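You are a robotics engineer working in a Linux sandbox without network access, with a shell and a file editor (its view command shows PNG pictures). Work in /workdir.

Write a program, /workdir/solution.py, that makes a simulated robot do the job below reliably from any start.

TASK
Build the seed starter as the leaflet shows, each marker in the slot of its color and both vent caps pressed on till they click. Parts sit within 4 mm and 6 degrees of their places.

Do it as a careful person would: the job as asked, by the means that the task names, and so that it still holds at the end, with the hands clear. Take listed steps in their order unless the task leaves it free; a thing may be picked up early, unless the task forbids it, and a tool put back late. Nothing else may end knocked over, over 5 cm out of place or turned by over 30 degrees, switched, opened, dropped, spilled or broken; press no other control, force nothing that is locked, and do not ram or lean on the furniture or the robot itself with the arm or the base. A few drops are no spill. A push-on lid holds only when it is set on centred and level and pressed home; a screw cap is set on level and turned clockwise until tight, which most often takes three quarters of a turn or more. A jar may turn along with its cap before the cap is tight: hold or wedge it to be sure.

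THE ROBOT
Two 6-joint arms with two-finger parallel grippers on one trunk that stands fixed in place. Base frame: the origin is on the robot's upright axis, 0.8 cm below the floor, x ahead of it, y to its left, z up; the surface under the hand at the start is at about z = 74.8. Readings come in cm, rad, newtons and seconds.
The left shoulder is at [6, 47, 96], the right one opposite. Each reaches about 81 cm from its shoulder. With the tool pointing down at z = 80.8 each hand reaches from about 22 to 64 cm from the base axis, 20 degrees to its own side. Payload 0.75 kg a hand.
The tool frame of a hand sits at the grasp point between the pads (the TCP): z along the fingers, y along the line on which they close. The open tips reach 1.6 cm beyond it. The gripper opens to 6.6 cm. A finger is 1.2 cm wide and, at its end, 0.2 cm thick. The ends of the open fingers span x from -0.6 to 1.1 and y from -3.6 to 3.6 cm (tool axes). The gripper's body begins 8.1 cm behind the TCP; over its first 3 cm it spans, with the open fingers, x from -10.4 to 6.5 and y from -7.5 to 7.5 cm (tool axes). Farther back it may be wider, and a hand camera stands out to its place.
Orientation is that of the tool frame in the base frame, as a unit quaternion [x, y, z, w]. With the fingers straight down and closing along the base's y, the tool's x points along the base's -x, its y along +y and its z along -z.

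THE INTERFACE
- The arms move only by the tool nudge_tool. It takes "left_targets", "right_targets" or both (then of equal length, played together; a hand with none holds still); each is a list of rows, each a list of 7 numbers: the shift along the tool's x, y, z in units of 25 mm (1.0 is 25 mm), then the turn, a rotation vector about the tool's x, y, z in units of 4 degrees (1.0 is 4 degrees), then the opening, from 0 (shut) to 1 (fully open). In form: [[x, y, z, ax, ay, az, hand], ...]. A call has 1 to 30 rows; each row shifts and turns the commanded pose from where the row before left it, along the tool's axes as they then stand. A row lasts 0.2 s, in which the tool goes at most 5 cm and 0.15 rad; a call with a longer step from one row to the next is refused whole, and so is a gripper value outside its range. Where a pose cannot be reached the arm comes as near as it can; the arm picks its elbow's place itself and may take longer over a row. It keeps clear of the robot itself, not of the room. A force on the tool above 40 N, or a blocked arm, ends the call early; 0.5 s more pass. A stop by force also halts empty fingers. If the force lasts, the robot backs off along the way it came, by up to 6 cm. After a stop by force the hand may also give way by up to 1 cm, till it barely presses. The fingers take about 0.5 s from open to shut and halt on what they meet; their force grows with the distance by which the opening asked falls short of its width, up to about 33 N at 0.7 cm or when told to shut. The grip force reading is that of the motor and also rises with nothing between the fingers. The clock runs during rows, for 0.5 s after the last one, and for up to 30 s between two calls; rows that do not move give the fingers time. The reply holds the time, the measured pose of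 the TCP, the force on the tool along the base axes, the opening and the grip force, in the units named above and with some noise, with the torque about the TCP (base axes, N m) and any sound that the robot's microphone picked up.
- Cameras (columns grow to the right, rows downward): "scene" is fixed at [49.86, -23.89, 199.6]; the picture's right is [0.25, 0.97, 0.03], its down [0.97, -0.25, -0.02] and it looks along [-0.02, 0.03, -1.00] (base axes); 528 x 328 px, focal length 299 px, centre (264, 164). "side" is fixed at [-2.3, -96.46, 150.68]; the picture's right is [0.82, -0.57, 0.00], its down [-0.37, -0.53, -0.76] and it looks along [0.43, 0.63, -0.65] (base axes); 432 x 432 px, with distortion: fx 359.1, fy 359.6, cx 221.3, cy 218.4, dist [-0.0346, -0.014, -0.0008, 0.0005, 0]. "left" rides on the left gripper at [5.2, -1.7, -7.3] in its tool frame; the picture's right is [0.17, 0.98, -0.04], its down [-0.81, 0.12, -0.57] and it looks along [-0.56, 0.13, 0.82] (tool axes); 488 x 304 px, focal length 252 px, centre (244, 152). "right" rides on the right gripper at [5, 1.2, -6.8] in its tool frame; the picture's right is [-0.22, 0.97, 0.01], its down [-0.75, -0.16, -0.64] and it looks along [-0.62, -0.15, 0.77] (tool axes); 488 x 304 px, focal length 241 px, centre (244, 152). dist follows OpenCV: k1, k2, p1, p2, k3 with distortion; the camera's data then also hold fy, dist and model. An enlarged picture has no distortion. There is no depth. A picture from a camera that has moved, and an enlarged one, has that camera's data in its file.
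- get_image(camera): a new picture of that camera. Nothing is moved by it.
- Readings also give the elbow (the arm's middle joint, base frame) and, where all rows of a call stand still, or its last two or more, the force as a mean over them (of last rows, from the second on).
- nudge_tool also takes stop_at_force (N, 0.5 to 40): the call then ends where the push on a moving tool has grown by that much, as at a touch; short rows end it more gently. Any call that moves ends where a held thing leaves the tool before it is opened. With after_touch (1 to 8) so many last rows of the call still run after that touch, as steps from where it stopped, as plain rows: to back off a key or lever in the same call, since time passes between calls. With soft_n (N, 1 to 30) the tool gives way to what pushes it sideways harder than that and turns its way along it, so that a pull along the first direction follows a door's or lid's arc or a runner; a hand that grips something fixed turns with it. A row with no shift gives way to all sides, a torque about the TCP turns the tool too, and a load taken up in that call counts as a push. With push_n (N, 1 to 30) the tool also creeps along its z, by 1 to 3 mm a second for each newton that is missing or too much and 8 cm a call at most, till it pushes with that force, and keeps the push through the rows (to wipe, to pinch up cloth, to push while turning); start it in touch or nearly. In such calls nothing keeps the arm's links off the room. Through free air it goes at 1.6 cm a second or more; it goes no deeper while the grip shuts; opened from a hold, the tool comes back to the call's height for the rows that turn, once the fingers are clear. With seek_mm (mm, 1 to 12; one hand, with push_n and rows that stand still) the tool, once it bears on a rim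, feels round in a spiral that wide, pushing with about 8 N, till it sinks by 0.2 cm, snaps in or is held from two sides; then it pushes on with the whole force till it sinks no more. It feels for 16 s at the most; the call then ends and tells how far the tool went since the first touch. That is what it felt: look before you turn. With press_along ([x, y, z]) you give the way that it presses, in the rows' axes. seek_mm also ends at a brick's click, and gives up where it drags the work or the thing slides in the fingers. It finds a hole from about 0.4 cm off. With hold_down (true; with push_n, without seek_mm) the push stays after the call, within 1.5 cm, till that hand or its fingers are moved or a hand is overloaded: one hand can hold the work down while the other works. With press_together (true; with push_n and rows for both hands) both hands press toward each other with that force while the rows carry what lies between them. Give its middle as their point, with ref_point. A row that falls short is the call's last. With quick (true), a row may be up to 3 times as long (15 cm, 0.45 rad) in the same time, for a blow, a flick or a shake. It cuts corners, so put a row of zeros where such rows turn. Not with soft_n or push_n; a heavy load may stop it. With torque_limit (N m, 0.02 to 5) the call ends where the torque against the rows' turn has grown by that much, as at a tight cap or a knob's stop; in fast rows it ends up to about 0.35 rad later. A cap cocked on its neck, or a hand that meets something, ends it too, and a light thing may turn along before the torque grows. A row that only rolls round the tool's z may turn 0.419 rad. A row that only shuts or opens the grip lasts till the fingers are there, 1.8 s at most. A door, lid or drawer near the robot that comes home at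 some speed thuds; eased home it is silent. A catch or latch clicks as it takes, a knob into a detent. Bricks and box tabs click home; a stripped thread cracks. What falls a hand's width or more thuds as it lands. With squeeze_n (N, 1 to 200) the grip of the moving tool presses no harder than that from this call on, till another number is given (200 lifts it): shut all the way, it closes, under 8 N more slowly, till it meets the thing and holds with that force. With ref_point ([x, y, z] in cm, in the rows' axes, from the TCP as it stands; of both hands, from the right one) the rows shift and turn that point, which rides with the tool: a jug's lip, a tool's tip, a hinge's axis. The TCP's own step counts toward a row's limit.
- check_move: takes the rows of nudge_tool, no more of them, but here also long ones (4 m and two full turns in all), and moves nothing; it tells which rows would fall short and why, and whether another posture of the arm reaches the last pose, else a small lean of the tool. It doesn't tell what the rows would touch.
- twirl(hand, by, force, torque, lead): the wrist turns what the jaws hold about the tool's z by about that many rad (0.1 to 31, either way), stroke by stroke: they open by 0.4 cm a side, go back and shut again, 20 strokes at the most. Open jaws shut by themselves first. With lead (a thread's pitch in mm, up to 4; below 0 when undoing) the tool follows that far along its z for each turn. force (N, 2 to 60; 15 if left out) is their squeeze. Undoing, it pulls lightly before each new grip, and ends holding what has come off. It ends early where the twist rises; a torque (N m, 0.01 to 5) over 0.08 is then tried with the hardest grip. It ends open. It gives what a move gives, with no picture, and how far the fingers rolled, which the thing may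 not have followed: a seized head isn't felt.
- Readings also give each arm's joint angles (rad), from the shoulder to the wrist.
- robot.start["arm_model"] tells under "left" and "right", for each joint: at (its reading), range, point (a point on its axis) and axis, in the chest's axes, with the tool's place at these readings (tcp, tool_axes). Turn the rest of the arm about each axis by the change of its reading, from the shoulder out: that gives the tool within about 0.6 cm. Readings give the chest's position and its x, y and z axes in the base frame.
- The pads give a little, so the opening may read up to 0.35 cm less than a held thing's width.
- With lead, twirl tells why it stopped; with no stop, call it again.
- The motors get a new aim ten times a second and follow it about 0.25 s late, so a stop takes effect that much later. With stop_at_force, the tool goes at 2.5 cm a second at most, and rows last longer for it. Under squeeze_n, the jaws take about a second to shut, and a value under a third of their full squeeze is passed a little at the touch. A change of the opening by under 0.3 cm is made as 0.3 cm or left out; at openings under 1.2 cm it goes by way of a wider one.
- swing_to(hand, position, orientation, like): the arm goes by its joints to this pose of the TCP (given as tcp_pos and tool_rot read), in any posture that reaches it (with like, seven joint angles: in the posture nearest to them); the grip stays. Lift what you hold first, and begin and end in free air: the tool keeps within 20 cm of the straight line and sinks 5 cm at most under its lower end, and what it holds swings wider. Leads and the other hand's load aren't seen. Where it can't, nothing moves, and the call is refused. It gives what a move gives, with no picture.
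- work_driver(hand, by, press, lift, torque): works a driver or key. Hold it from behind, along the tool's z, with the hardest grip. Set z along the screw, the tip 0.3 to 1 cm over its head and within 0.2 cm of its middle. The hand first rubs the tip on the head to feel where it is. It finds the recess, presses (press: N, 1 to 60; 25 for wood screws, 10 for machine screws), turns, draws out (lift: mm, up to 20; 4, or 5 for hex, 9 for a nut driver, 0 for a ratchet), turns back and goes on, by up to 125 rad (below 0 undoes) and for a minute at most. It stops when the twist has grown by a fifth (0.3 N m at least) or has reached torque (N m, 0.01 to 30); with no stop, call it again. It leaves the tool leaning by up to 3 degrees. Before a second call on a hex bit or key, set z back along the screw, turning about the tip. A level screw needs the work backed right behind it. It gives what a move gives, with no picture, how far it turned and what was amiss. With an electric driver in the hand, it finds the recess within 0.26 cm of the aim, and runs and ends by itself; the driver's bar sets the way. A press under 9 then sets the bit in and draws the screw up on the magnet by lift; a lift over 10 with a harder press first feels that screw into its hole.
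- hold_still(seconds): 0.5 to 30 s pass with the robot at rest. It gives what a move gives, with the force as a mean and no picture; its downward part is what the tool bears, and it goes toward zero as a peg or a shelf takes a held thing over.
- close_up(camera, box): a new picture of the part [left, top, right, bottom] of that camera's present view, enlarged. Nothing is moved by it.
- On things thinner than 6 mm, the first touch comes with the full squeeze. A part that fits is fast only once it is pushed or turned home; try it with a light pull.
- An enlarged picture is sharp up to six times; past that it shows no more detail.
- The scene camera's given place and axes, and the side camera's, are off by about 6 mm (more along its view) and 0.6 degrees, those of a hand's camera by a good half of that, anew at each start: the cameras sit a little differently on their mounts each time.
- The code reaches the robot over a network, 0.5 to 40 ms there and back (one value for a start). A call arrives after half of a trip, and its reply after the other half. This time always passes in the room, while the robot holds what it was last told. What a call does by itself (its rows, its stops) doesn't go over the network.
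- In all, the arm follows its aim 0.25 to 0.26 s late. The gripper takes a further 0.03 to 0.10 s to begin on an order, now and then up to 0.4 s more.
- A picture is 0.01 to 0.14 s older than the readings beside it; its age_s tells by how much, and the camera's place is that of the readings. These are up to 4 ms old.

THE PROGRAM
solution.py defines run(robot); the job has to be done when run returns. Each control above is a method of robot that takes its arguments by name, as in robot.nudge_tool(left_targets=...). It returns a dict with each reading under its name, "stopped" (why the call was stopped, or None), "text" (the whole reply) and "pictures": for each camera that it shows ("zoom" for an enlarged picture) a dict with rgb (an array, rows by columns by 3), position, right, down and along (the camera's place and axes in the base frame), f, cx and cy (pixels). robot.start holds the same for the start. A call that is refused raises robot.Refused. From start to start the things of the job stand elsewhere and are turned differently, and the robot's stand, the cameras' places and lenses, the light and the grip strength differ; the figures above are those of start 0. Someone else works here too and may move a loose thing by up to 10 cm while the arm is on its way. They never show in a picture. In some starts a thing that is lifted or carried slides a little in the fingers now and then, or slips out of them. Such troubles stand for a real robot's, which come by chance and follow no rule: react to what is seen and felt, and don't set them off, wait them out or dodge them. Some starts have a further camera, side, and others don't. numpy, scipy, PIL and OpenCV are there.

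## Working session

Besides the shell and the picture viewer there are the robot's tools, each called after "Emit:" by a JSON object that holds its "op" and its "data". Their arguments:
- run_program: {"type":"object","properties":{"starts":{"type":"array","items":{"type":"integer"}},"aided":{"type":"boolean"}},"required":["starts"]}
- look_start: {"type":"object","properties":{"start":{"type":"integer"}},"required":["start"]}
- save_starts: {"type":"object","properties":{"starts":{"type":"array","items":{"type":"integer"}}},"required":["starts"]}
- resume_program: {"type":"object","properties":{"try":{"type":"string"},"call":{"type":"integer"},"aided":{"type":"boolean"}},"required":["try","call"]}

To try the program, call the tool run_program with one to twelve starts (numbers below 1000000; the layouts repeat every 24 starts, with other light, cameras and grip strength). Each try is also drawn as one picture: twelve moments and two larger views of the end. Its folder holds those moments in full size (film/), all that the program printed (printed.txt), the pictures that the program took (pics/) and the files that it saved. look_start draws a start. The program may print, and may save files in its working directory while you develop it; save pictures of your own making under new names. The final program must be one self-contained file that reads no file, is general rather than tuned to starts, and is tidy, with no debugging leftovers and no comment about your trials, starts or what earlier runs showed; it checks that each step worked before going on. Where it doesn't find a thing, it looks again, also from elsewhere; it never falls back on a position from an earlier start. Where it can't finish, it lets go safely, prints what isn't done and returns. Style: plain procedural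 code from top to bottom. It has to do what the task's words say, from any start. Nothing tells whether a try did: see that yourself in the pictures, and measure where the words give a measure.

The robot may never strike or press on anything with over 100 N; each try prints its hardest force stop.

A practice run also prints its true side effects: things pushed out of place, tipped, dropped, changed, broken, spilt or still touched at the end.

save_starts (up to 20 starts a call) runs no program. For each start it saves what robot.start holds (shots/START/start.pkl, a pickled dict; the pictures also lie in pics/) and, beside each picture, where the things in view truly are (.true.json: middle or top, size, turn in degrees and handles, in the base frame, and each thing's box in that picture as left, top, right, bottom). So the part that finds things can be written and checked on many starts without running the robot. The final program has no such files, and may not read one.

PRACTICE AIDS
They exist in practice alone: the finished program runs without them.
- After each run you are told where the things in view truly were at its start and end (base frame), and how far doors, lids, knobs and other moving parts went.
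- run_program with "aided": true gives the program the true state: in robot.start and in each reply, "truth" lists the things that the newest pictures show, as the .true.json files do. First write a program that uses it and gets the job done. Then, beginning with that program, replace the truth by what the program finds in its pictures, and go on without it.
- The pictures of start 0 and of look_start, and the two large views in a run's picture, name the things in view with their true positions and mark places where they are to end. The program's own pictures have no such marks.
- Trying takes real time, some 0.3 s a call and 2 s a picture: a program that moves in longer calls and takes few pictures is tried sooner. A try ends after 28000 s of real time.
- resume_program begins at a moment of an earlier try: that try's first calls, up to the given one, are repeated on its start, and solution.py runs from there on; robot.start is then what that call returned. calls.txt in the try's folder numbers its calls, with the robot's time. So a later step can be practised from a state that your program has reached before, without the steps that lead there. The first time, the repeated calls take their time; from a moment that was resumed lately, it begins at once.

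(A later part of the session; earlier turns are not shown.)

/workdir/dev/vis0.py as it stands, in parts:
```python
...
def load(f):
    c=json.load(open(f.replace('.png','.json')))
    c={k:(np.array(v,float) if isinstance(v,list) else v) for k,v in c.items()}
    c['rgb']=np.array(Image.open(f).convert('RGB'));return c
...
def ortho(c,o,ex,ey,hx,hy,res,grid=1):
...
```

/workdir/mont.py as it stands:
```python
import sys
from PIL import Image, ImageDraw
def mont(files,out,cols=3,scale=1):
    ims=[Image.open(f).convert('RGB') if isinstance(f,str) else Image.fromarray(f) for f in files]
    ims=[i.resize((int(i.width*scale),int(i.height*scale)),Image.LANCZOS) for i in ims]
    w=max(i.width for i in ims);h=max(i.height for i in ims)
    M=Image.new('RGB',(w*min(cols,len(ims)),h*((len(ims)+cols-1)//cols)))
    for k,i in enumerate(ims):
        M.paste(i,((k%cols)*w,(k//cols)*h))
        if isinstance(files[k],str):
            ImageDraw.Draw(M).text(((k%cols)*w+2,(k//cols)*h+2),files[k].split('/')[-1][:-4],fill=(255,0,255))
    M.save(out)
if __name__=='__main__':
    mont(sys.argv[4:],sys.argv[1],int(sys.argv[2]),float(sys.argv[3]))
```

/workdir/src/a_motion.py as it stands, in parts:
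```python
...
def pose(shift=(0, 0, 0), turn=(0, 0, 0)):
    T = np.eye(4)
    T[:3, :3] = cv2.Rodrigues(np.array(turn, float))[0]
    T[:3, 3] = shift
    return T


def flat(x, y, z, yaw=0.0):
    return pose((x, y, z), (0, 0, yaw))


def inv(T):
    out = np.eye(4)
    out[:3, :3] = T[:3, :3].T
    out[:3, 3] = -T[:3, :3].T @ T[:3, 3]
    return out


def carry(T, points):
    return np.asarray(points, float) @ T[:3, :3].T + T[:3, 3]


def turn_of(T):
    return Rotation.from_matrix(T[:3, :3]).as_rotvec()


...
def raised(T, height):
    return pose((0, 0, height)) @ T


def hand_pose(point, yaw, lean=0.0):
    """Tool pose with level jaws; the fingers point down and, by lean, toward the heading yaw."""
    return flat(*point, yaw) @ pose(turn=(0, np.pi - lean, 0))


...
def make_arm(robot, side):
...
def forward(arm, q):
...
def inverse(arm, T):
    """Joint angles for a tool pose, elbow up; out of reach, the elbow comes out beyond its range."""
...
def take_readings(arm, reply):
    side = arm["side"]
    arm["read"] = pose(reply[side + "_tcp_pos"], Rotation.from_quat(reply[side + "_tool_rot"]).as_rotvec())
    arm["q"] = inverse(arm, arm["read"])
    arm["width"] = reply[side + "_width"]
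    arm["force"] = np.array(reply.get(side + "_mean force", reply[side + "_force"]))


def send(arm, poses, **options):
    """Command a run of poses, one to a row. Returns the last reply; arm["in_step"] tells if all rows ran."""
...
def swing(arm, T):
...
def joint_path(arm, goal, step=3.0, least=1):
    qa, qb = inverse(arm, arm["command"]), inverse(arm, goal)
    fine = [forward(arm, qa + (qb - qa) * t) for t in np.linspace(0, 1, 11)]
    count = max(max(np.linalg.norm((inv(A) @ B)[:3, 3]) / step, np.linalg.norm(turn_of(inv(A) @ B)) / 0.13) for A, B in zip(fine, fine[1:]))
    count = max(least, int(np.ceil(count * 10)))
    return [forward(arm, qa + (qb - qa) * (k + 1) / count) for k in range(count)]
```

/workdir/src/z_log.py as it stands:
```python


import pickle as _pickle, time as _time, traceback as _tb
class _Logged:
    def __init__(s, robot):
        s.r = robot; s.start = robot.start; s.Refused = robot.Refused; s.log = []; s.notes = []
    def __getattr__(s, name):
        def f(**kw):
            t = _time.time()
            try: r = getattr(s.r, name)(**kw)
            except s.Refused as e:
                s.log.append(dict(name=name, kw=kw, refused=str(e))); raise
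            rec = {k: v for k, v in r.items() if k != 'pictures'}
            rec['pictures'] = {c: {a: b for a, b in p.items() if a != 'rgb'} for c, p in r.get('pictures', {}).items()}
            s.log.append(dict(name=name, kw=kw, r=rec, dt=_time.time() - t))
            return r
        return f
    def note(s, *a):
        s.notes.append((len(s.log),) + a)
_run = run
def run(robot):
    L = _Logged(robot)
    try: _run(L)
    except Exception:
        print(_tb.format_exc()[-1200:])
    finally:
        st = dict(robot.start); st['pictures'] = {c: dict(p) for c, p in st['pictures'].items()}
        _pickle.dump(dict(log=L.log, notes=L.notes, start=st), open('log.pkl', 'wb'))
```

View /workdir/pics/a.png

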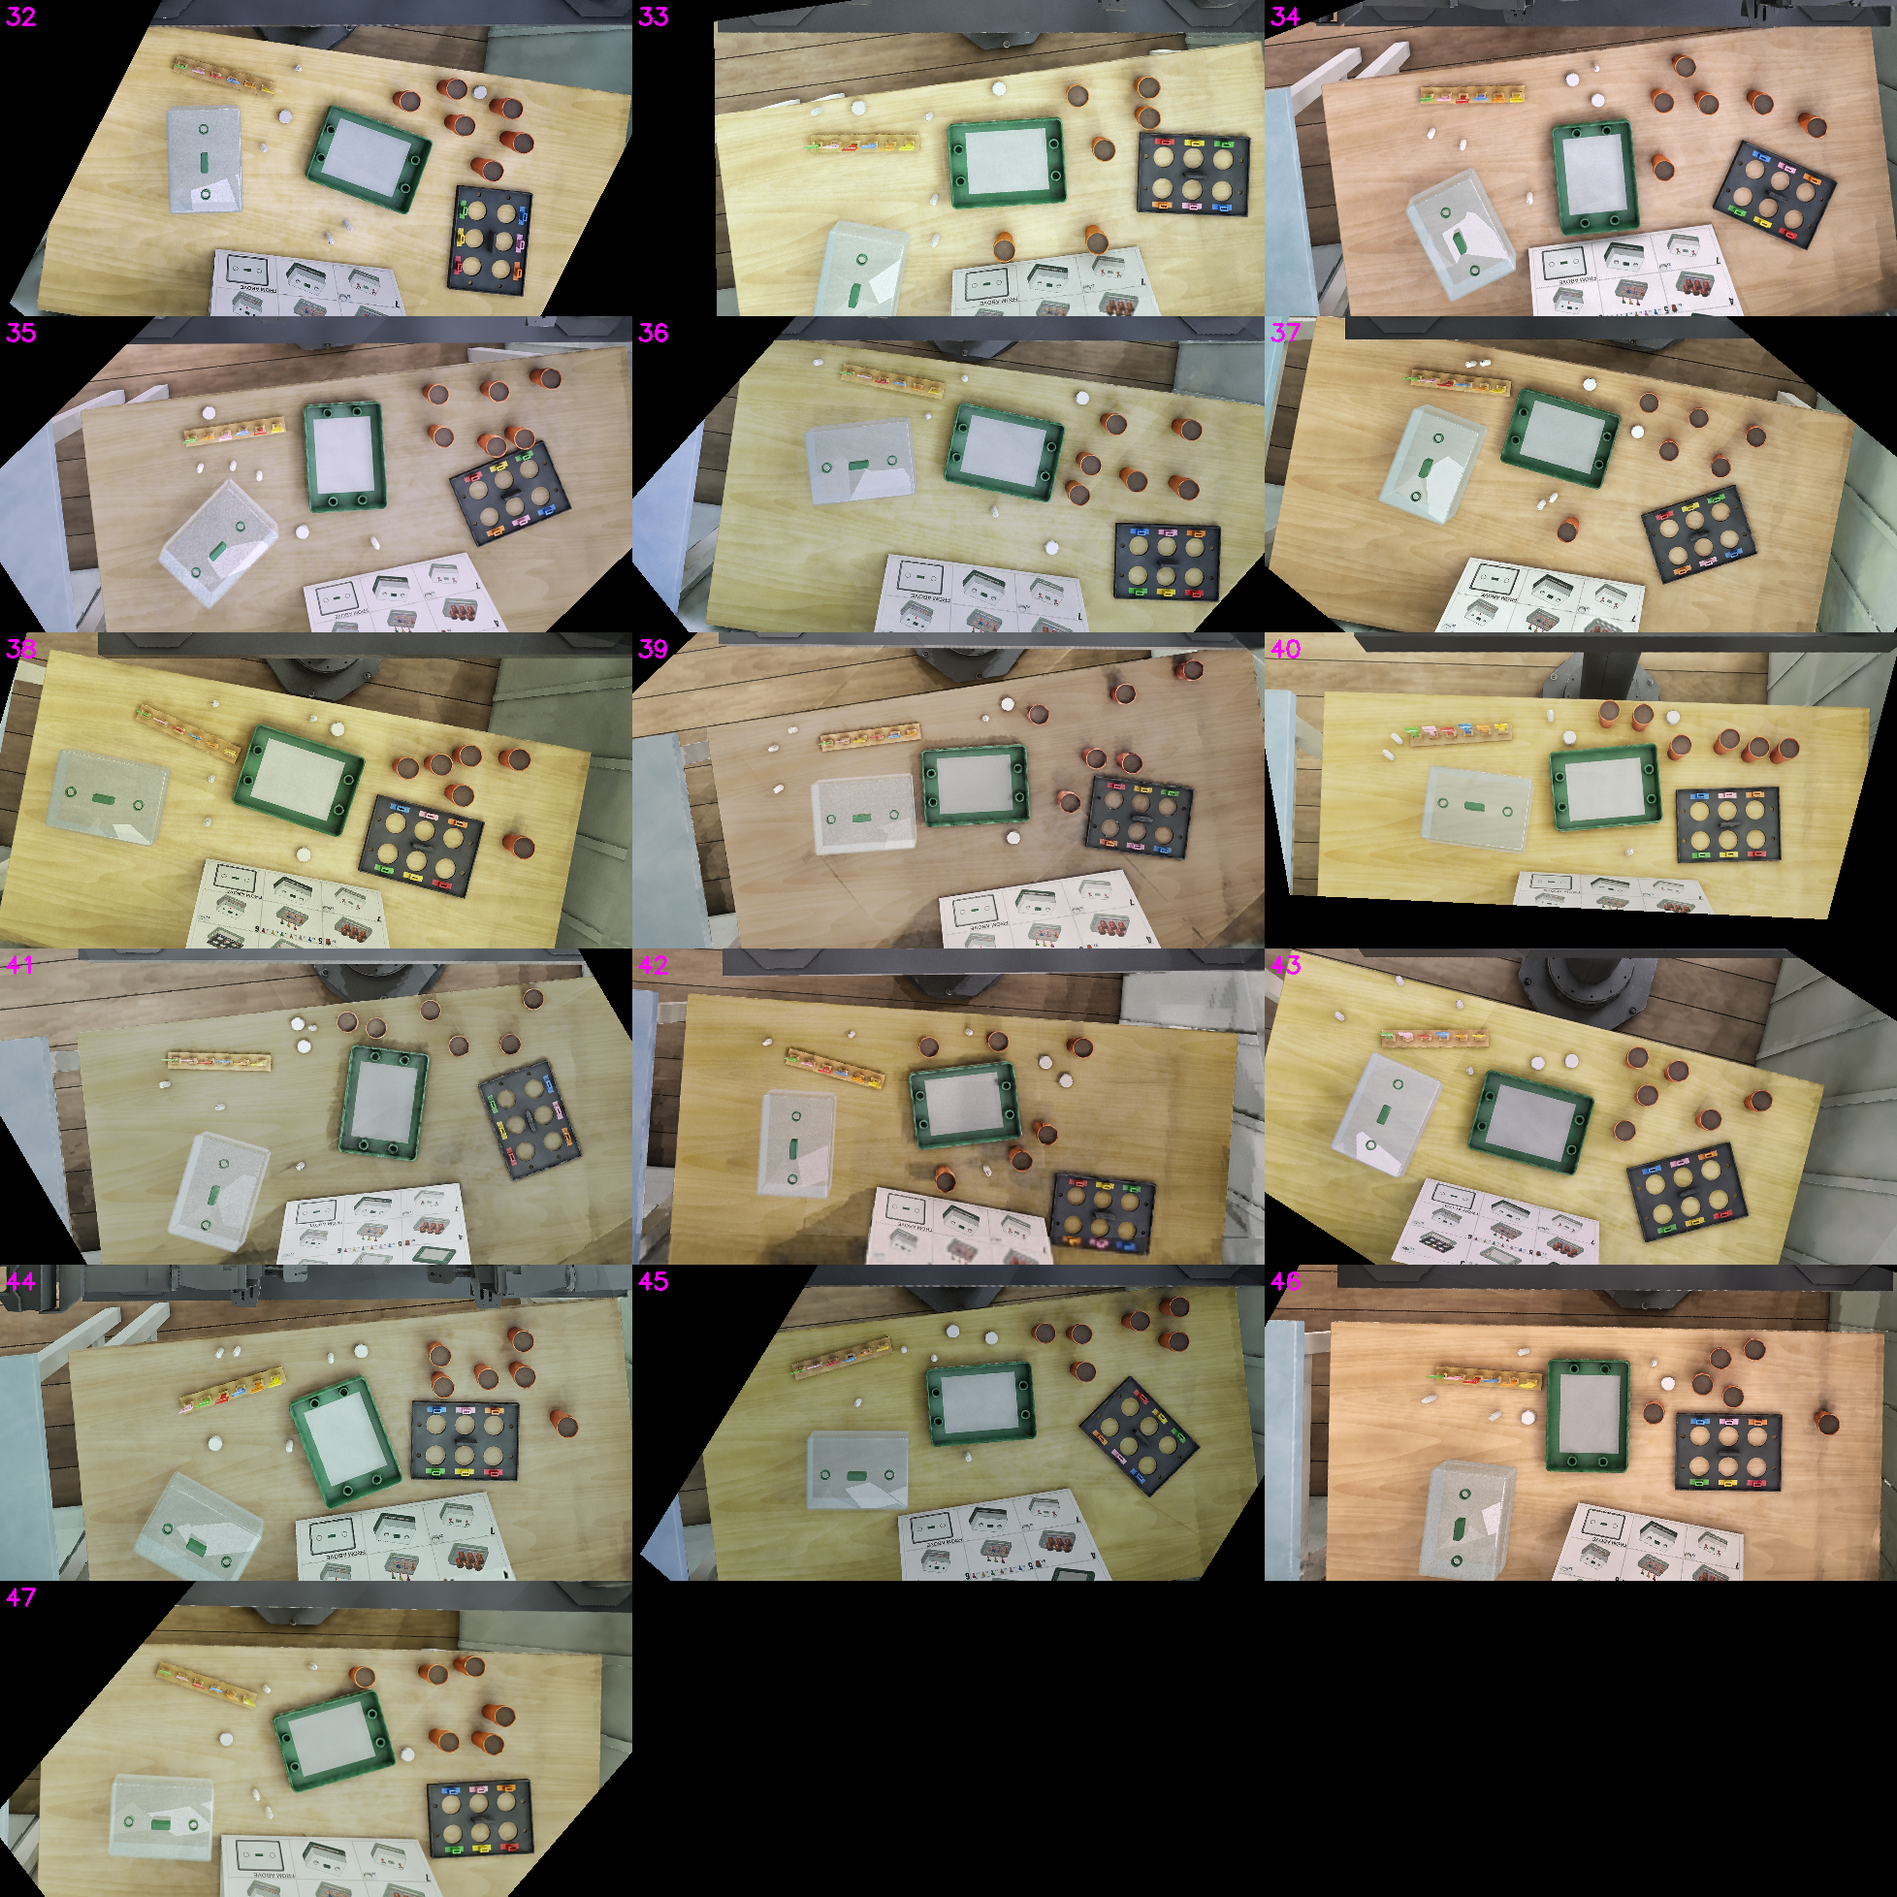

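```bash
cd /workdir && cat > dev/exp4.py <<'E'

def proj(c,P):
    d=np.array(P,float)-c['position']; z=d@np.array(c['along'])
    return np.stack([c['cx']+c['f']*(d@np.array(c['right']))/z,c['cy']+c['f']*(d@np.array(c['down']))/z],-1)
def run(robot):
    arms={s:make_arm(robot,s) for s in('left','right')}
    def park(s):
        sg=1 if s=='left' else -1
        swing(arms[s],hand_pose((6,22*sg,102),-sg*np.pi/2))
    for s in arms: park(s)
    Z=74.8
    def view(s,P,dyaw,lean,back,up,ks,yaw=None):
        a=arms[s];P=np.array(P,float);az=np.arctan2(*(P-a['shoulder'])[1::-1])+dyaw if yaw is None else yaw
        T=hand_pose(P+[-back*np.cos(az),-back*np.sin(az),up+1],az,lean)
        H=raised(T,max(0,94-T[2,3]))
        send(a,joint_path(a,raised(a['command'],max(0,94-a['command'][2,3]))))
        send(a,joint_path(a,H));r=send(a,joint_path(a,T)+[T]*3)
        if r['stopped'] or not a['in_step']: print(P,r['text'][:150]);swing(a,raised(a['read'],3))
        c=robot.get_image(camera=s)['pictures'][s]
        u,v=proj(c,P)
        for k in ks:
            size=np.array([488,304])/k;lo=np.clip([u,v]-size/2,0,[488,304]-size)
            robot.close_up(camera=s,box=[*map(float,lo),*map(float,lo+size)])
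    send(arms['right'],joint_path(arms['right'],hand_pose((36,-40,100),0.2)))
    view('right',(49.6,-38.1,Z+2.7),0,.75,2,3,[1.6])      # leg
    view('right',(38.8,-33.9,Z+.6),0,.6,2,8,[2.5])      # cap
    view('right',(38.8,-33.9,Z+.6),0,0,2,5,[2.5])
    view('right',(27.5,-47.6,Z+3.5),0,.3,1.5,5,[1.5])      # marker
    view('right',(27.5,-47.6,Z+3.5),0,.6,4,4,[1.5],yaw=-2.3)
    view('right',(27.4,-34.6,Z+2.5),0,.5,3,6,[1.5],yaw=-1.57)
    view('right',(49.4,-56.4,Z+8),0,.6,3,5,[1.5])      # dome
    view('right',(49.4,-56.4,Z+8),0,-.3,0,14,[1.5])
    view('right',(47.3,-49.9,Z+8),0,.5,2,5,[3])
    view('right',(49.4,-56.4,Z+4),0,.85,17,8,[1.2],yaw=0.3)
    send(arms['right'],joint_path(arms['right'],hand_pose((36,-40,100),0.2)));park('right')
    send(arms['left'],joint_path(arms['left'],hand_pose((36,30,100),-.4)))
    view('left',(43.5,18.4,Z+3.2),0,.8,5,3,[1.5])
    view('left',(43.5,18.4,Z+6.2),0,0,2,4,[1.5])
    view('left',(66.4,16.3,Z+1),0,.4,8,8,[2,4])
    view('left',(59.6,19.1,Z+1),0,.7,2,5,[2,4])
    view('left',(59.6,19.1,Z+1),0,0,2,5,[2,4])
    view('left',(59.6,19.1,Z+1),0,-.4,-2,6,[2,4],yaw=-1.95)
    view('left',(59.6,19.1,Z+1),0,.4,2,6,[2,4],yaw=-1.95)
E
cat src/a_motion.py dev/exp4.py src/z_log.py > solution.py
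```

```text
(no output)
```

Emit:
{"op": "run_program", "data": {"starts": [0]}}

```text
start 0: the program ran to its end; ended at 130 s after 100 calls; force stops 0; side effects: none; picture: runs/012_start0/film.png
truly, at the start (base frame, cm): water reservoir middle [50.7, -18.1, 76.4], turned 83.0 degrees; deck leg middle [49.6, -38.1, 77.5], turned 176.0 degrees; deck leg middle [30.3, -63.7, 77.5], turned -38.0 degrees; deck leg middle [20.7, -38.3, 77.5], turned -16.0 degrees; deck leg middle [32.1, -26.0, 77.5], turned -179.0 degrees; pot deck middle [66.4, 16.3, 76.2], turned -112.0 degrees; sown pot middle [30.2, -6.6, 78.0], turned 16.0 degrees; tomato marker middle [27.5, -47.6, 78.5], turned -90.0 degrees; sown pot middle [51.8, 29.6, 78.0], turned 41.0 degrees; squash marker middle [27.4, -34.6, 78.5], turned -90.0 degrees; sown pot middle [38.5, 0.7, 78.0], turned 3.0 degrees; basil marker middle [27.2, -56.2, 78.5], turned -90.0 degrees; sown pot middle [29.8, -17.4, 78.0], turned -32.0 degrees; carrot marker middle [27.5, -39.0, 78.5], turned -90.0 degrees; sown pot middle [43.5, 18.4, 78.0], turned 70.0 degrees; radish marker middle [27.2, -51.9, 78.5], turned -90.0 degrees
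truly, at the end (base frame, cm): water reservoir middle [50.7, -18.1, 76.4], turned 83.0 degrees; deck leg middle [49.6, -38.1, 77.5], turned 176.0 degrees; deck leg middle [30.3, -63.7, 77.5], turned -38.0 degrees; deck leg middle [20.7, -38.3, 77.5], turned -16.0 degrees; deck leg middle [32.1, -26.0, 77.5], turned -179.0 degrees; pot deck middle [66.4, 16.3, 76.2], turned -112.0 degrees; sown pot middle [30.2, -6.6, 78.0], turned 16.0 degrees; tomato marker middle [27.5, -47.6, 78.5], turned -90.0 degrees; sown pot middle [51.8, 29.6, 78.0], turned 41.0 degrees; squash marker middle [27.4, -34.6, 78.5], turned -90.0 degrees; sown pot middle [38.5, 0.7, 78.0], turned 3.0 degrees; basil marker middle [27.2, -56.2, 78.5], turned -90.0 degrees; sown pot middle [29.8, -17.4, 78.0], turned -32.0 degrees; carrot marker middle [27.5, -39.0, 78.5], turned -90.0 degrees; sown pot middle [43.5, 18.4, 78.0], turned 70.0 degrees; radish marker middle [27.2, -51.9, 78.5], turned -90.0 degrees
[43.5 18.4 78. ] clock: 86.5
left_tcp_pos: [39.76, 21.88, 82.04]
left_tool_rot: [0.216, 0.897, -0.141, 0.36]
left_force: [1.6, 1.1, 2.9]
left_ft_torque: [-0.07, 0.05, 
[59.6 19.1 75.8] clock: 123.6
left_tcp_pos: [57.24, 18.82, 81.14]
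left_tool_rot: [0.816, 0.543, 0.157, -0.121]
left_force: [6.7, -3.6, -0.6]
left_ft_torque: [0.09, 0.0
```

```bash
cd /workdir && ls runs/012_start0/pics/*.png | xargs -n1 basename | tr '\n' ' '; python3 mont.py pics/a.png 4 1 $(ls runs/012_start0/pics/*zoom.png); python3 - <<'E'
import pickle
L=pickle.load(open('/workdir/runs/012_start0/log.pkl','rb'))['log']
for l in L:
    if 'reach' in l['r']['text']: print(l['r']['text'][-400:])
E
```

```text
000_left.png 000_right.png 000_scene.png 000_side.png 009_right.png 010_zoom.png 015_right.png 016_zoom.png 021_right.png 022_zoom.png 027_right.png 028_zoom.png 033_right.png 034_zoom.png 039_right.png 040_zoom.png 045_right.png 046_zoom.png 051_right.png 052_zoom.png 056_right.png 057_zoom.png 062_right.png 063_zoom.png 076_left.png 077_zoom.png 084_left.png 085_zoom.png 090_left.png 091_zoom.png 092_zoom.png 096_left.png 097_zoom.png 098_zoom.png 103_left.png 104_zoom.png 105_zoom.png 111_left.png 112_zoom.png 113_zoom.png 118_left.png 119_zoom.png 120_zoom.png 0.703, 0.711, -0.005, -0.006]
right_force: [0.1, 5.2, 1.6]
right_ft_torque: [0.06, -0.02, -0.08]
right_width: 6.6
right_finger_force: 0.1
right_joint angles: [1.562, -0.337, 0.0, 2.066, 0.002, 1.429, 0.0]
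right_elbow: [6.0, -51.3, 126.32]
left joints allow a turn about the tool's z of: [0.0, -6.109]
chest position: [-0.0, -0.0, 96.01]
chest axes: [[1.0, 0.0, 0.0], [0.0, 1.0, 0.0], [0.0, 0.0, 1.0]]
.704, 0.71, -0.005, -0.006]
right_force: [0.9, 4.5, 1.7]
right_ft_torque: [0.05, -0.05, -0.08]
right_width: 6.6
right_finger_force: 0.0
right_joint angles: [1.562, -0.337, 0.0, 2.066, 0.003, 1.429, 0.0]
right_elbow: [6.0, -51.3, 126.32]
left joints allow a turn about the tool's z of: [1.571, -4.363]
chest position: [-0.0, -0.0, 96.01]
chest axes: [[1.0, 0.0, 0.0], [0.0, 1.0, 0.0], [0.0, 0.0, 1.0]]
```

View /workdir/pics/a.png

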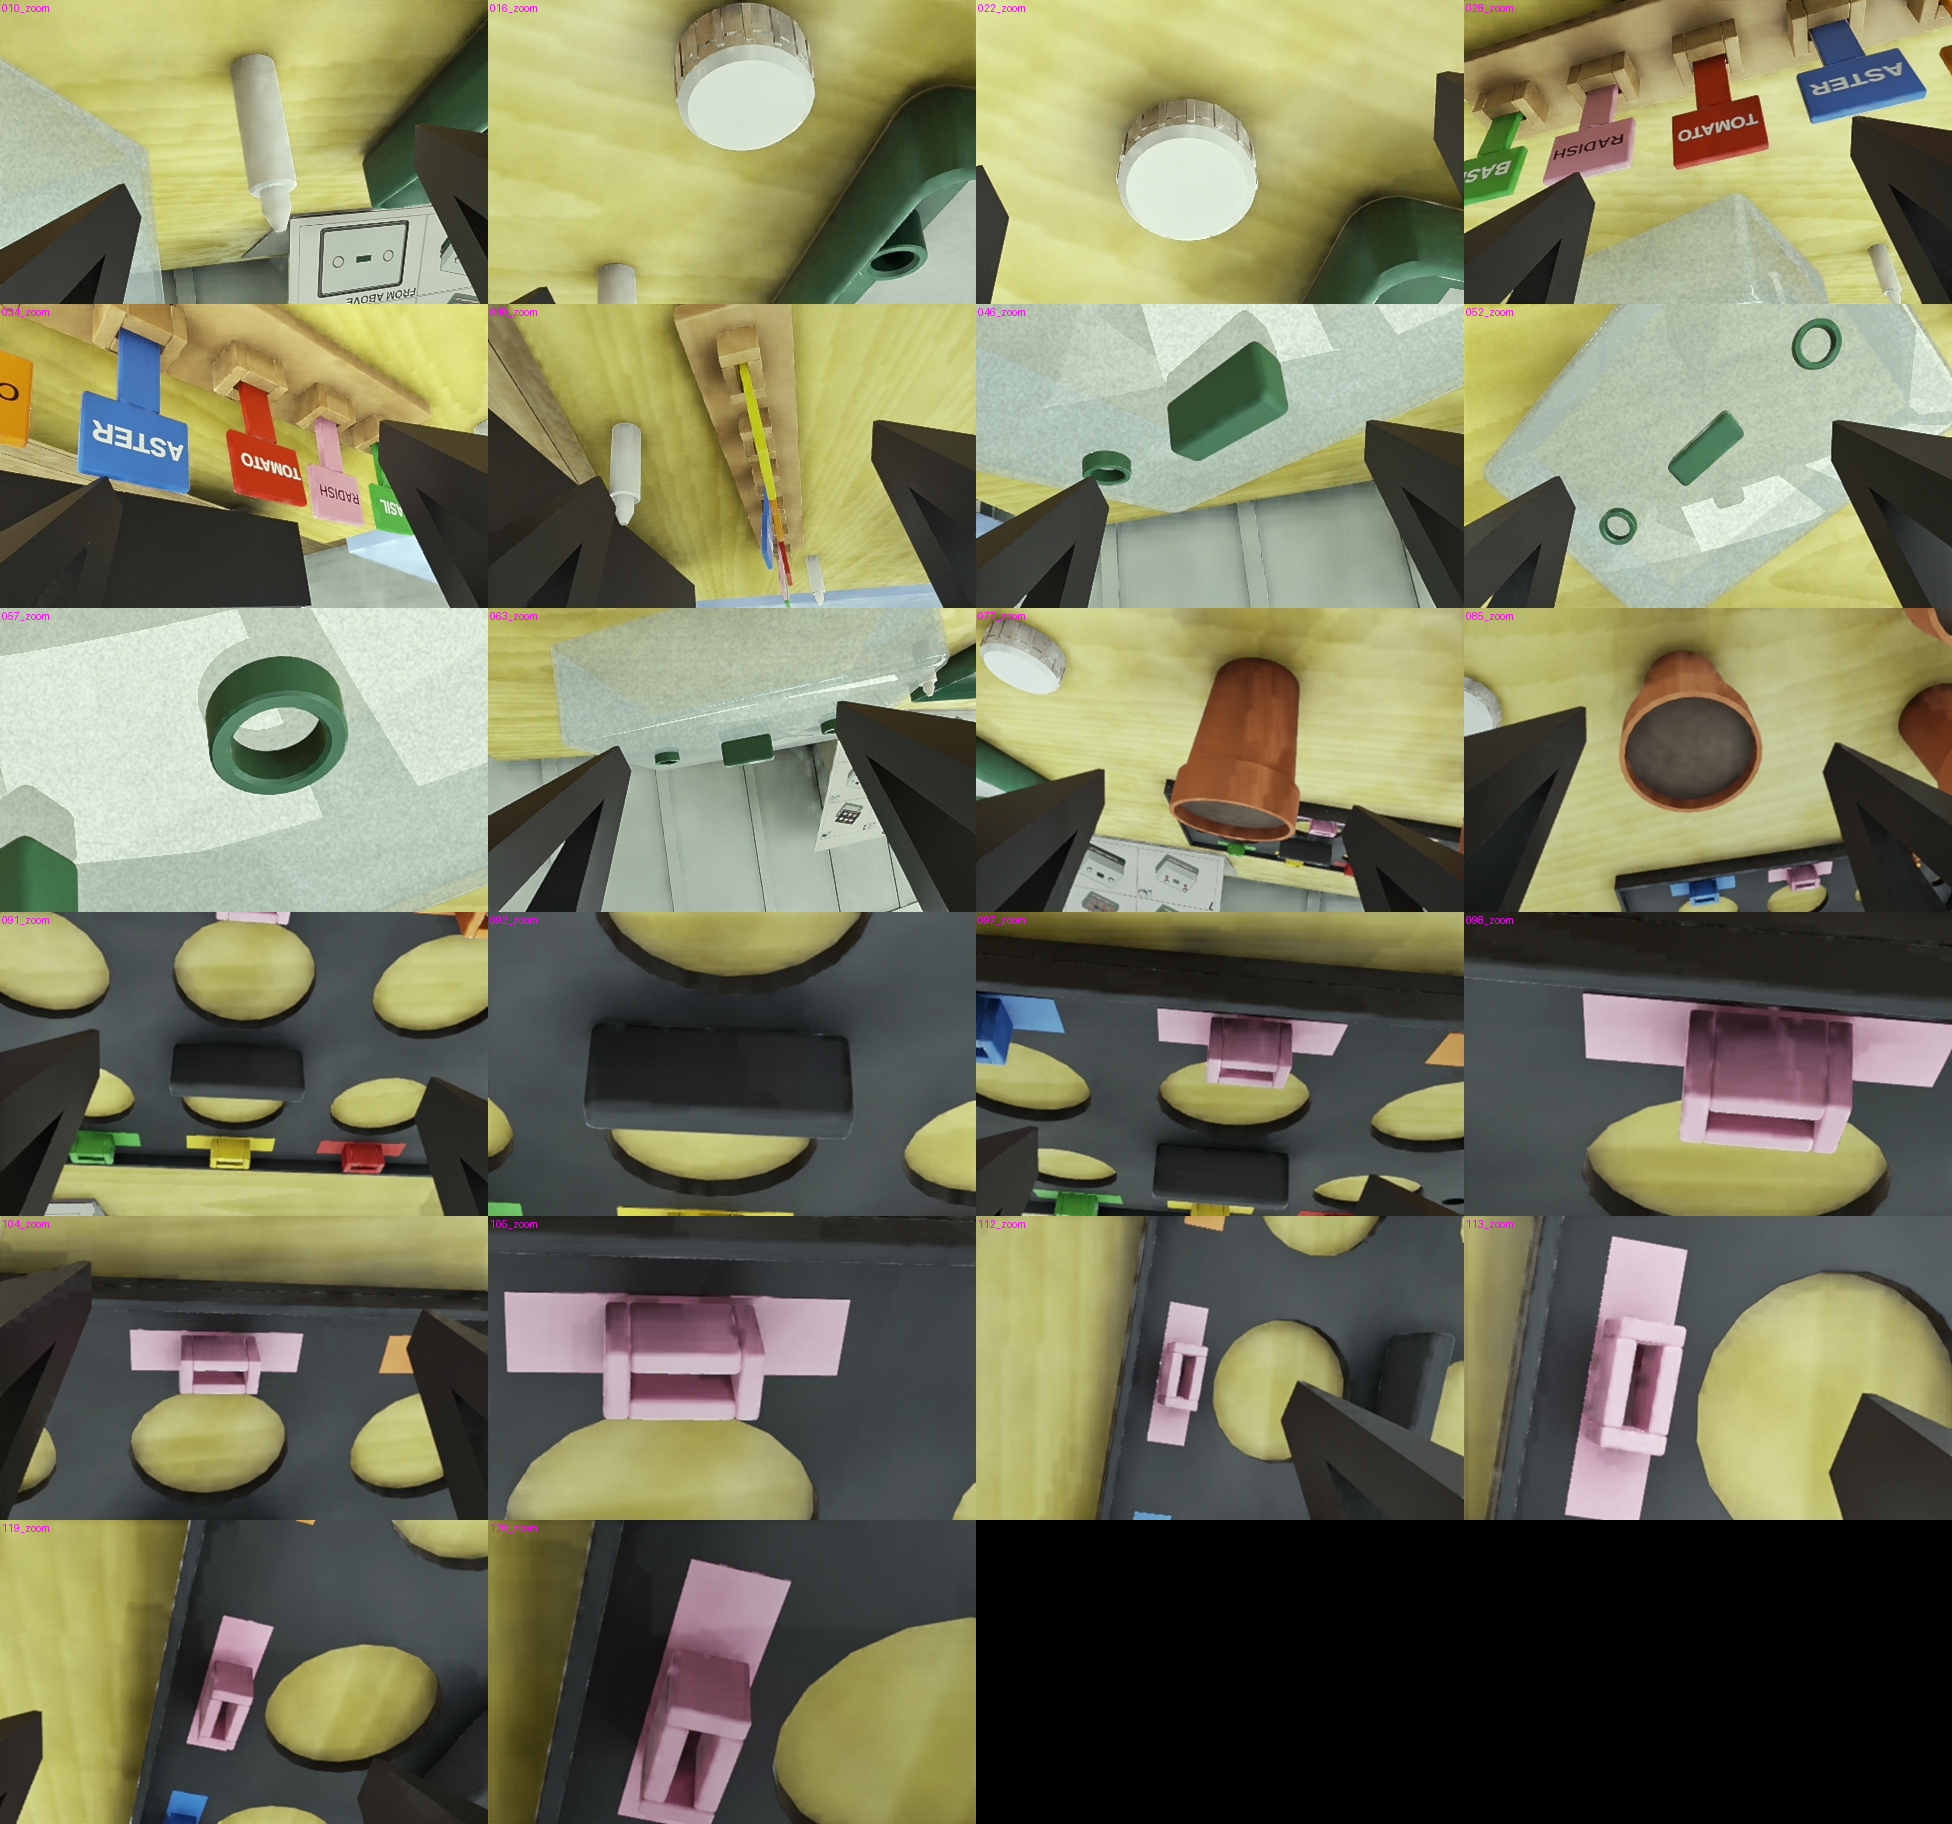

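```bash
cd /workdir && cat dev/exp2.py; cat > dev/an6.py <<'E'
import sys,pickle,glob;sys.path.insert(0,'/workdir/src')
from a_motion import *
np.set_printoptions(precision=2,suppress=True,linewidth=150)
class R: pass
def jac(a,q):
    T=forward(a,q);J=[]
    for i in range(6):
        U=forward(a,q+1e-5*np.eye(6)[i]);J.append(np.r_[(U[:3,3]-T[:3,3])/100,turn_of(U@inv(T))]/1e-5)
    return np.array(J).T
for d in sorted(glob.glob('runs/009*'))+['runs/012_start0']:
    D=pickle.load(open(d+'/log.pkl','rb'));r=R();r.start=D['start']
    for s in('left','right'):
        a=make_arm(r,s);cmd=None;X=[];Y=[];Q=[]
        for l in D['log']:
            if 'r' not in l or 'left_tcp_pos' not in l['r']:continue
            if l['name']=='swing_to' and l['kw']['hand']==s: cmd=pose(l['kw']['position'],Rotation.from_quat(l['kw']['orientation']).as_rotvec())
            elif l['name']=='nudge_tool' and s+'_targets' in l['kw'] and cmd is not None:
                for w in l['kw'][s+'_targets']: cmd=cmd@pose(np.array(w[:3])*2.5,np.radians(np.array(w[3:6])*4))
                if l['r']['stopped'] or 'out of reach' in l['r']['text']: cmd=None;continue
                take_readings(a,l['r']);w=np.r_[l['r'][s+'_force'],l['r'][s+'_ft_torque']]
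                X.append(inverse(a,cmd)-a['q']);Y.append(-jac(a,a['q']).T@w);Q.append(a['q'])
        if len(X)<10:continue
        X,Y,Q=map(np.array,(X,Y,Q));out=[]
        g=np.c_[np.sin(Q[:,1]+.196),np.sin(Q[:,1]+Q[:,2]),np.sin(Q[:,1]+Q[:,2]+Q[:,4])]
        for j in range(6):
            A=np.c_[X[:,j],np.ones(len(X)),g];c=np.linalg.lstsq(A,Y[:,j],rcond=None)[0];out.append('%5.0f±%.2f(%.2f)'%(c[0],np.std(Y[:,j]-A@c),np.std(Y[:,j])))
        print(d[5:],s[0],len(X),*out)
print(D['start']['arm_model']['left']['range'])
print([k for k in D['log'][5]['r']])
E
python3 dev/an6.py
```

```text
def run(robot):
    arms={s:make_arm(robot,s) for s in('left','right')}
    rng=np.random.default_rng(1)
    for s,a in arms.items():
        swing(a,raised(a['read'],.5))
        send(a,joint_path(a,hand_pose((6,-a['sign']*22,102),a['sign']*np.pi/2)))
    robot.get_image(camera='scene')
    for s,a in arms.items():
        az=a['sign']*.8
        for rad,lean in((25,0),(40,0),(52,0),(64,.5)):
            T0=hand_pose((6+rad*np.cos(az),a['shoulder'][1]+rad*np.sin(az),92),az,lean)
            send(a,joint_path(a,T0));qm=inverse(a,T0);sg=np.ones(6);rec=[]
            for i in range(7):
                sg=-sg if i!=4 else sg*[-1,1,-1,1,1,-1]
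                q0=a['q'];qc=qm+sg*np.array([.015,.03,.02,.015,.015,.02])
                send(a,joint_path(a,forward(a,qc),least=4))
                robot.note('band',s,rad,q0,qc,a['q']);rec.append((a['q']-q0,qc-a['q']))
            if rad<50 or s=='left':continue
            d,o=np.array(rec).transpose(1,0,2)
            play=np.array([[np.median(o[d[:,j]*g>.005,j]) for j in range(6)] for g in(-1,1)]);mid=play.mean(0)
            for mode in('all','wrist','down'):
                for i in range(12):
                    q0=a['q'];q=inverse(a,pose(rng.normal(0,.15,3))@a['read'])
                    if mode=='wrist':q=q0+np.r_[0,0,0,rng.normal(0,.006,3)]
                    if mode=='down':
                        q=q0+np.array([0,1,0,0,-.5,0])*.006
                    qc=q+np.where(abs(q-q0)<.0008,mid,np.where(q>q0,play[1],play[0]))
                    send(a,joint_path(a,forward(a,qc),least=3))
                    robot.note('fine',rad,mode,q0,q,qc,qc,a['q'],a['read'][:3,3]-forward(a,q)[:3,3],a['force'])
        send(a,joint_path(a,hand_pose((6,-a['sign']*22,102),a['sign']*np.pi/2)))
009_start0 l 34    41±0.18(0.28)    32±0.91(1.01)   146±1.10(1.85)    21±0.18(0.19)   -25±1.13(1.20)    10±0.05(0.08)
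009_start0 r 106    42±0.27(0.32)    33±0.84(0.95)   141±1.35(1.64)    -1±0.15(0.15)    58±1.09(1.16)    12±0.05(0.08)
009_start3 l 34    30±0.25(0.31)    43±1.07(1.20)   158±1.09(1.98)     3±0.19(0.19)    -0±1.18(1.23)    10±0.05(0.09)
009_start3 r 106    33±0.29(0.32)    20±1.00(1.05)   191±1.44(2.01)    -0±0.13(0.14)    52±1.36(1.39)     9±0.04(0.06)
009_start7 l 34    28±0.22(0.29)    30±0.89(1.00)   146±0.76(1.86)    18±0.17(0.18)  -113±0.97(1.18)    10±0.04(0.09)
009_start7 r 106    22±0.27(0.29)    17±0.92(0.99)   164±1.52(2.05)     4±0.13(0.13)    31±1.38(1.44)     6±0.05(0.06)
012_start0 l 22    33±0.32(0.36)    -2±1.03(1.25)     1±1.51(1.79)     2±0.10(0.13)     6±1.32(1.39)    -1±0.06(0.06)
012_start0 r 32    11±0.27(0.29)    44±0.55(0.88)    66±0.85(1.35)    -0±0.16(0.18)    -2±0.60(0.73)     0±0.06(0.06)
[[-3.05433, 3.05433], [-1.81514, 1.22173], [0.0, 0.0], [0.03491, 3.10669], [-3.05433, 3.05433], [-1.8326, 2.19911], [-3.05433, 3.05433]]
['stopped', 'text', 'clock', 'left_tcp_pos', 'left_tool_rot', 'left_force', 'left_mean force', 'left_ft_torque', 'left_width', 'left_finger_force', 'left_joint angles', 'left_elbow', 'right_tcp_pos', 'right_tool_rot', 'right_force', 'right_mean force', 'right_ft_torque', 'right_width', 'right_finger_force', 'right_joint angles', 'right_elbow', "right joints allow a turn about the tool's z of", 'chest position', 'chest axes', 'pictures']
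```

```bash
cd /workdir && cat > dev/exp5.py <<'E'

def proj(c,P):
    d=np.array(P,float)-c['position']; z=d@np.array(c['along'])
    return np.stack([c['cx']+c['f']*(d@np.array(c['right']))/z,c['cy']+c['f']*(d@np.array(c['down']))/z],-1)
def run(robot):
    np.set_printoptions(precision=2,suppress=True,linewidth=170)
    arms={s:make_arm(robot,s) for s in('left','right')}
    swing(arms['left'],hand_pose((6,22,102),-np.pi/2))
    a=arms['right'];c=robot.start['pictures']['scene']
    def zoom(P,k):
        size=np.array([528,328])/k;lo=proj(c,P)-size/2
        robot.close_up(camera='scene',box=[*map(float,lo),*map(float,lo+size)]);robot.note('tool',a['read'])
    for roll in(0,np.pi/2,-np.pi/2):
        T=hand_pose((52,-12,112),1.2,np.pi/2)@flat(0,0,0,roll)
        swing(a,T);send(a,[T]*3);zoom(carry(a['read'],(0,0,-11)),3.2);zoom(carry(a['read'],(0,0,-3)),8)
    swing(a,hand_pose((66,-30,90),.28,.4))
    for x,y,yaw,lean in((64,-36,.18,.3),(42,-40,.19,0)):
        a['opening']=0
        send(a,joint_path(a,hand_pose((x,y,92),yaw,lean)))
        for z in(80,78,77,76.5,76,75.5,75,74,73):
            T=hand_pose((x,y,z),yaw,lean)
            r=send(a,joint_path(a,T,least=3)+[T]*3)
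            print(z,a['read'][:3,3],a['force'],((inverse(a,T)-a['q'])*1000).round(),r['stopped'])
            if r['stopped']:break
        for d in((0,.5,0),(0,1,0),(0,2,0),(0,0,0),(0,-1,0),(0,0,0),(1,0,0),(2,0,0),(0,0,0),(-1,0,0)):
            U=pose(d)@T
            r=send(a,joint_path(a,U,least=3)+[U]*3)
            print(d,a['read'][:3,3],a['force'],((inverse(a,U)-a['q'])*1000).round(),r['stopped'])
        send(a,joint_path(a,hand_pose((x,y,92),yaw,lean)))
E
cat src/a_motion.py dev/exp5.py src/z_log.py > solution.py
```

```text
(no output)
```

Emit:
{"op": "run_program", "data": {"starts": [0]}}

```text
start 0: the program ran to its end; ended at 81 s after 54 calls; force stops 12, the hardest at 54 N; side effects: none; picture: runs/013_start0/film.png
truly, at the start (base frame, cm): water reservoir middle [50.7, -18.1, 76.4], turned 83.0 degrees; deck leg middle [49.6, -38.1, 77.5], turned 176.0 degrees; deck leg middle [30.3, -63.7, 77.5], turned -38.0 degrees; deck leg middle [20.7, -38.3, 77.5], turned -16.0 degrees; deck leg middle [32.1, -26.0, 77.5], turned -179.0 degrees; pot deck middle [66.4, 16.3, 76.2], turned -112.0 degrees; sown pot middle [30.2, -6.6, 78.0], turned 16.0 degrees; tomato marker middle [27.5, -47.6, 78.5], turned -90.0 degrees; sown pot middle [51.8, 29.6, 78.0], turned 41.0 degrees; squash marker middle [27.4, -34.6, 78.5], turned -90.0 degrees; sown pot middle [38.5, 0.7, 78.0], turned 3.0 degrees; basil marker middle [27.2, -56.2, 78.5], turned -90.0 degrees; sown pot middle [29.8, -17.4, 78.0], turned -32.0 degrees; carrot marker middle [27.5, -39.0, 78.5], turned -90.0 degrees; sown pot middle [43.5, 18.4, 78.0], turned 70.0 degrees; radish marker middle [27.2, -51.9, 78.5], turned -90.0 degrees
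truly, at the end (base frame, cm): water reservoir middle [50.7, -18.1, 76.4], turned 83.0 degrees; deck leg middle [49.6, -38.1, 77.5], turned 176.0 degrees; deck leg middle [30.3, -63.7, 77.5], turned -38.0 degrees; deck leg middle [20.7, -38.3, 77.5], turned -16.0 degrees; deck leg middle [32.1, -26.0, 77.5], turned -179.0 degrees; pot deck middle [66.4, 16.3, 76.2], turned -112.0 degrees; sown pot middle [30.2, -6.6, 78.0], turned 16.0 degrees; tomato marker middle [27.5, -47.6, 78.5], turned -90.0 degrees; sown pot middle [51.8, 29.6, 78.0], turned 41.0 degrees; squash marker middle [27.4, -34.6, 78.5], turned -90.0 degrees; sown pot middle [38.5, 0.7, 78.0], turned 3.0 degrees; basil marker middle [27.2, -56.2, 78.5], turned -90.0 degrees; sown pot middle [29.8, -17.4, 78.0], turned -32.0 degrees; carrot marker middle [27.5, -39.0, 78.5], turned -90.0 degrees; sown pot middle [43.5, 18.4, 78.0], turned 70.0 degrees; radish marker middle [27.2, -51.9, 78.5], turned -90.0 degrees
 (the readings are from after the stop); the commanded pose is now the measured one
(0, 0.5, 0) [ 42.49 -40.11  76.39] [0.3 0.7 5.9] [ 18.  67.  -4.   3. -43.   5.] stopped in row 4 (right hand): the force on the tool passed its limit at 47 N (the readings are from after the stop); the commanded pose is now the measured one
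(0, 1, 0) [ 42.5  -40.1   76.39] [-0.2  0.8  4.4] [ 29.  69.  -9.  11. -39.  10.] stopped in row 4 (right hand): the force on the tool passed its limit at 51 N (the readings are from after the stop); the commanded pose is now the measured one
(0, 2, 0) [ 42.51 -40.12  76.39] [0.6 1.3 5.1] [ 56.  72. -15.  10. -39.  22.] stopped in row 4 (right hand): the force on the tool passed its limit at 50 N (the readings are from after the stop); the commanded pose is now the measured one
(0, 0, 0) [ 42.51 -40.1   76.39] [0.5 1.2 4.7] [  4.  64.   1.   3. -46.  -6.] stopped in row 4 (right hand): the force on the tool passed its limit at 46 N (the readings are from after the stop); the commanded pose is now the measured one
(0, -1, 0) [ 42.5  -40.1   76.39] [-1.  -0.5  5.4] [-20.  63.   4.  -6. -43. -20.] stopped in row 4 (right hand): the force on the tool passed its limit at 50 N (the readings are from after the stop); the commanded pose is now the measured one
(0, 0, 0) [ 42.5  -40.1   76.39] [0.3 0.  5. ] [  6.  66.  -3.  -3. -39.   3.] stopped in row 4 (right hand): the force on the tool passed its limit at 49 N (the readings are from after the stop); the commanded pose is now the measured one
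(1, 0, 0) [ 42.53 -40.1   76.39] [1.2 1.7 4.9] [  1.  78. -29.  -2. -40.  -3.] stopped in row 4 (right hand): the force on the tool passed its limit at 51 N (the readings are from after the stop); the commanded pose is now the measured one
(2, 0, 0) [ 42.57 -40.1   76.41] [0.  1.3 4.2] [ -4.  89. -54.  -2. -45. -10.] stopped in row 4 (right hand): the force on the tool passed its limit at 48 N (the readings are from after the stop); the commanded pose is now the measured one
(0, 0, 0) [ 42.53 -40.1   76.43] [-3.5 -1.3  1.8] [  6.  61.  10.  -2. -61.   2.] stopped in row 4 (right hand): the force on the tool passed its limit at 48 N (the readings are from after the stop); the commanded pose is now the measured one
(-1, 0, 0) [ 42.47 -40.11  76.4 ] [-3.7 -1.   0.6] [ 11.  54.  26.  -1. -44.   6.] stopped in row 4 (right hand): the force on the tool passed its limit at 54 N (the readings are from after the stop); the commanded pose is now the measured one
```

```bash
cd /workdir && head -29 runs/013_start0/printed.txt | cut -c1-130; cat > dev/an7.py <<'E'
import sys,pickle,glob;sys.path[:0]=['/workdir/src','/workdir/dev','/workdir']
from vis0 import *
from mont import mont
D=pickle.load(open('runs/013_start0/log.pkl','rb'));fs=sorted(glob.glob('runs/013_start0/pics/*zoom.png'));ims=[]
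for i,(f,n) in enumerate(zip(fs,D['notes'])):
    if i>3:break
    c=load(f);T=n[2];ey=T[:3,1] if i<2 else T[:3,0]
    ims.append(ortho(c,T[:3,3]-10*T[:3,2],T[:3,2],ey,20,15,18) if i%2==0 else ortho(c,T[:3,3]-5*T[:3,2],T[:3,2],ey,10,7,36))
mont(ims,'pics/a.png',2)
E
python3 dev/an7.py
```

```text
80 [ 63.47 -36.39  79.2 ] [ 1.14 -0.56  1.9 ] [  4.  -3. -19.   3.   4.   3.] None
78 [ 63.48 -36.41  77.17] [-2.05 -0.96  2.49] [  5.  -6. -14.   2.   1.   3.] None
77 [ 63.5  -36.39  76.43] [-7.15 -2.05  5.88] [  4.  -2. -15.   3.  -2.   3.] None
76.5 [ 63.52 -36.39  76.41] [-13.07  -2.64  12.26] [  4.   7. -13.   6. -12.   0.] None
76 [ 63.66 -36.38  76.37] [-17.17  -3.77  18.6 ] [  4.  12.  -7.   6. -22.   0.] None
75.5 [ 63.71 -36.38  76.37] [-19.48  -4.25  22.54] [  4.  21.  -7.   6. -29.   0.] None
75 [ 63.92 -36.34  76.35] [-23.01  -4.6   26.81] [  4.  29.  -7.   5. -27.  -1.] None
74 [ 64.13 -36.23  76.42] [1.7 0.4 1.1] [  2.  47.  -5.   8. -39.   2.] stopped in row 4 (right hand): the force on the tool passe
(0, 0.5, 0) [ 64.53 -36.14  76.38] [-18.65  -4.67  22.26] [ 11.  43.  -2.   4. -24.  -3.] None
(0, 1, 0) [ 64.69 -36.1   76.37] [-19.98  -5.84  22.23] [ 19.  43.  -2.   6. -19.  -2.] None
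(0, 2, 0) [ 65.   -35.91  76.37] [-19.4   -7.62  21.79] [ 34.  41.  -1.   2. -12.   7.] None
(0, 0, 0) [ 64.99 -35.88  76.38] [-4.3  -0.63 18.13] [  1.  33.  15.  -1. -11.  -5.] None
(0, -1, 0) [ 64.97 -35.87  76.38] [-0.92  1.76 15.94] [-14.  32.  14.  -8.  -1.  -6.] None
(0, 0, 0) [ 64.99 -35.88  76.38] [-11.54  -1.94  17.07] [ 3. 35.  9. -9. -3.  8.] None
(1, 0, 0) [ 65.53 -35.78  76.37] [-20.61  -3.72  21.45] [ -1.  40.   1.  -3. -16.  -1.] None
(2, 0, 0) [ 66.44 -35.62  76.36] [-20.61  -3.56  21.59] [ -4.  41.  -1.  -2. -17.  -5.] None
(0, 0, 0) [ 65.68 -35.77  76.4 ] [13.93  2.57  8.2 ] [ 3. 26. 21. -8. 23.  8.] None
(-1, 0, 0) [ 64.83 -35.96  76.41] [13.53  2.18  8.58] [ 7. 24. 27. -6. 19.  8.] None
80 [ 42.54 -40.08  80.55] [ 0.91 -0.46  1.95] [ 6. 10.  9. -3. -0. -1.] None
78 [ 42.6  -40.1   78.58] [ 0.28 -0.45  2.35] [ 7. 10. 10. -4. -2. -0.] None
77 [ 42.53 -40.09  77.51] [ 0.12 -0.19  2.35] [ 6. 11.  6. -4.  1. -1.] None
76.5 [ 42.48 -40.11  77.  ] [ 0.28 -0.87  2.27] [ 7. 12.  4. -4.  3. -0.] None
76 [ 42.44 -40.12  76.49] [ 0.27 -0.61  2.56] [ 7. 12.  2. -4.  4. -0.] None
75.5 [ 42.5  -40.11  76.39] [-3.27 -2.58 14.48] [ 7. 22.  4. -4. -8.  0.] None
75 [ 42.52 -40.12  76.38] [-8.67 -3.66 26.83] [  7.  36.   3.  -4. -19.   0.] None
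74 [ 42.49 -40.11  76.39] [0.3 0.4 3.5] [  7.  64.   2.  -4. -48.  -0.] stopped in row 4 (right hand): the force on the tool passe
(0, 0.5, 0) [ 42.49 -40.11  76.39] [0.3 0.7 5.9] [ 18.  67.  -4.   3. -43.   5.] stopped in row 4 (right hand): the force on the t
(0, 1, 0) [ 42.5  -40.1   76.39] [-0.2  0.8  4.4] [ 29.  69.  -9.  11. -39.  10.] stopped in row 4 (right hand): the force on the 
(0, 2, 0) [ 42.51 -40.12  76.39] [0.6 1.3 5.1] [ 56.  72. -15.  10. -39.  22.] stopped in row 4 (right hand): the force on the too
```

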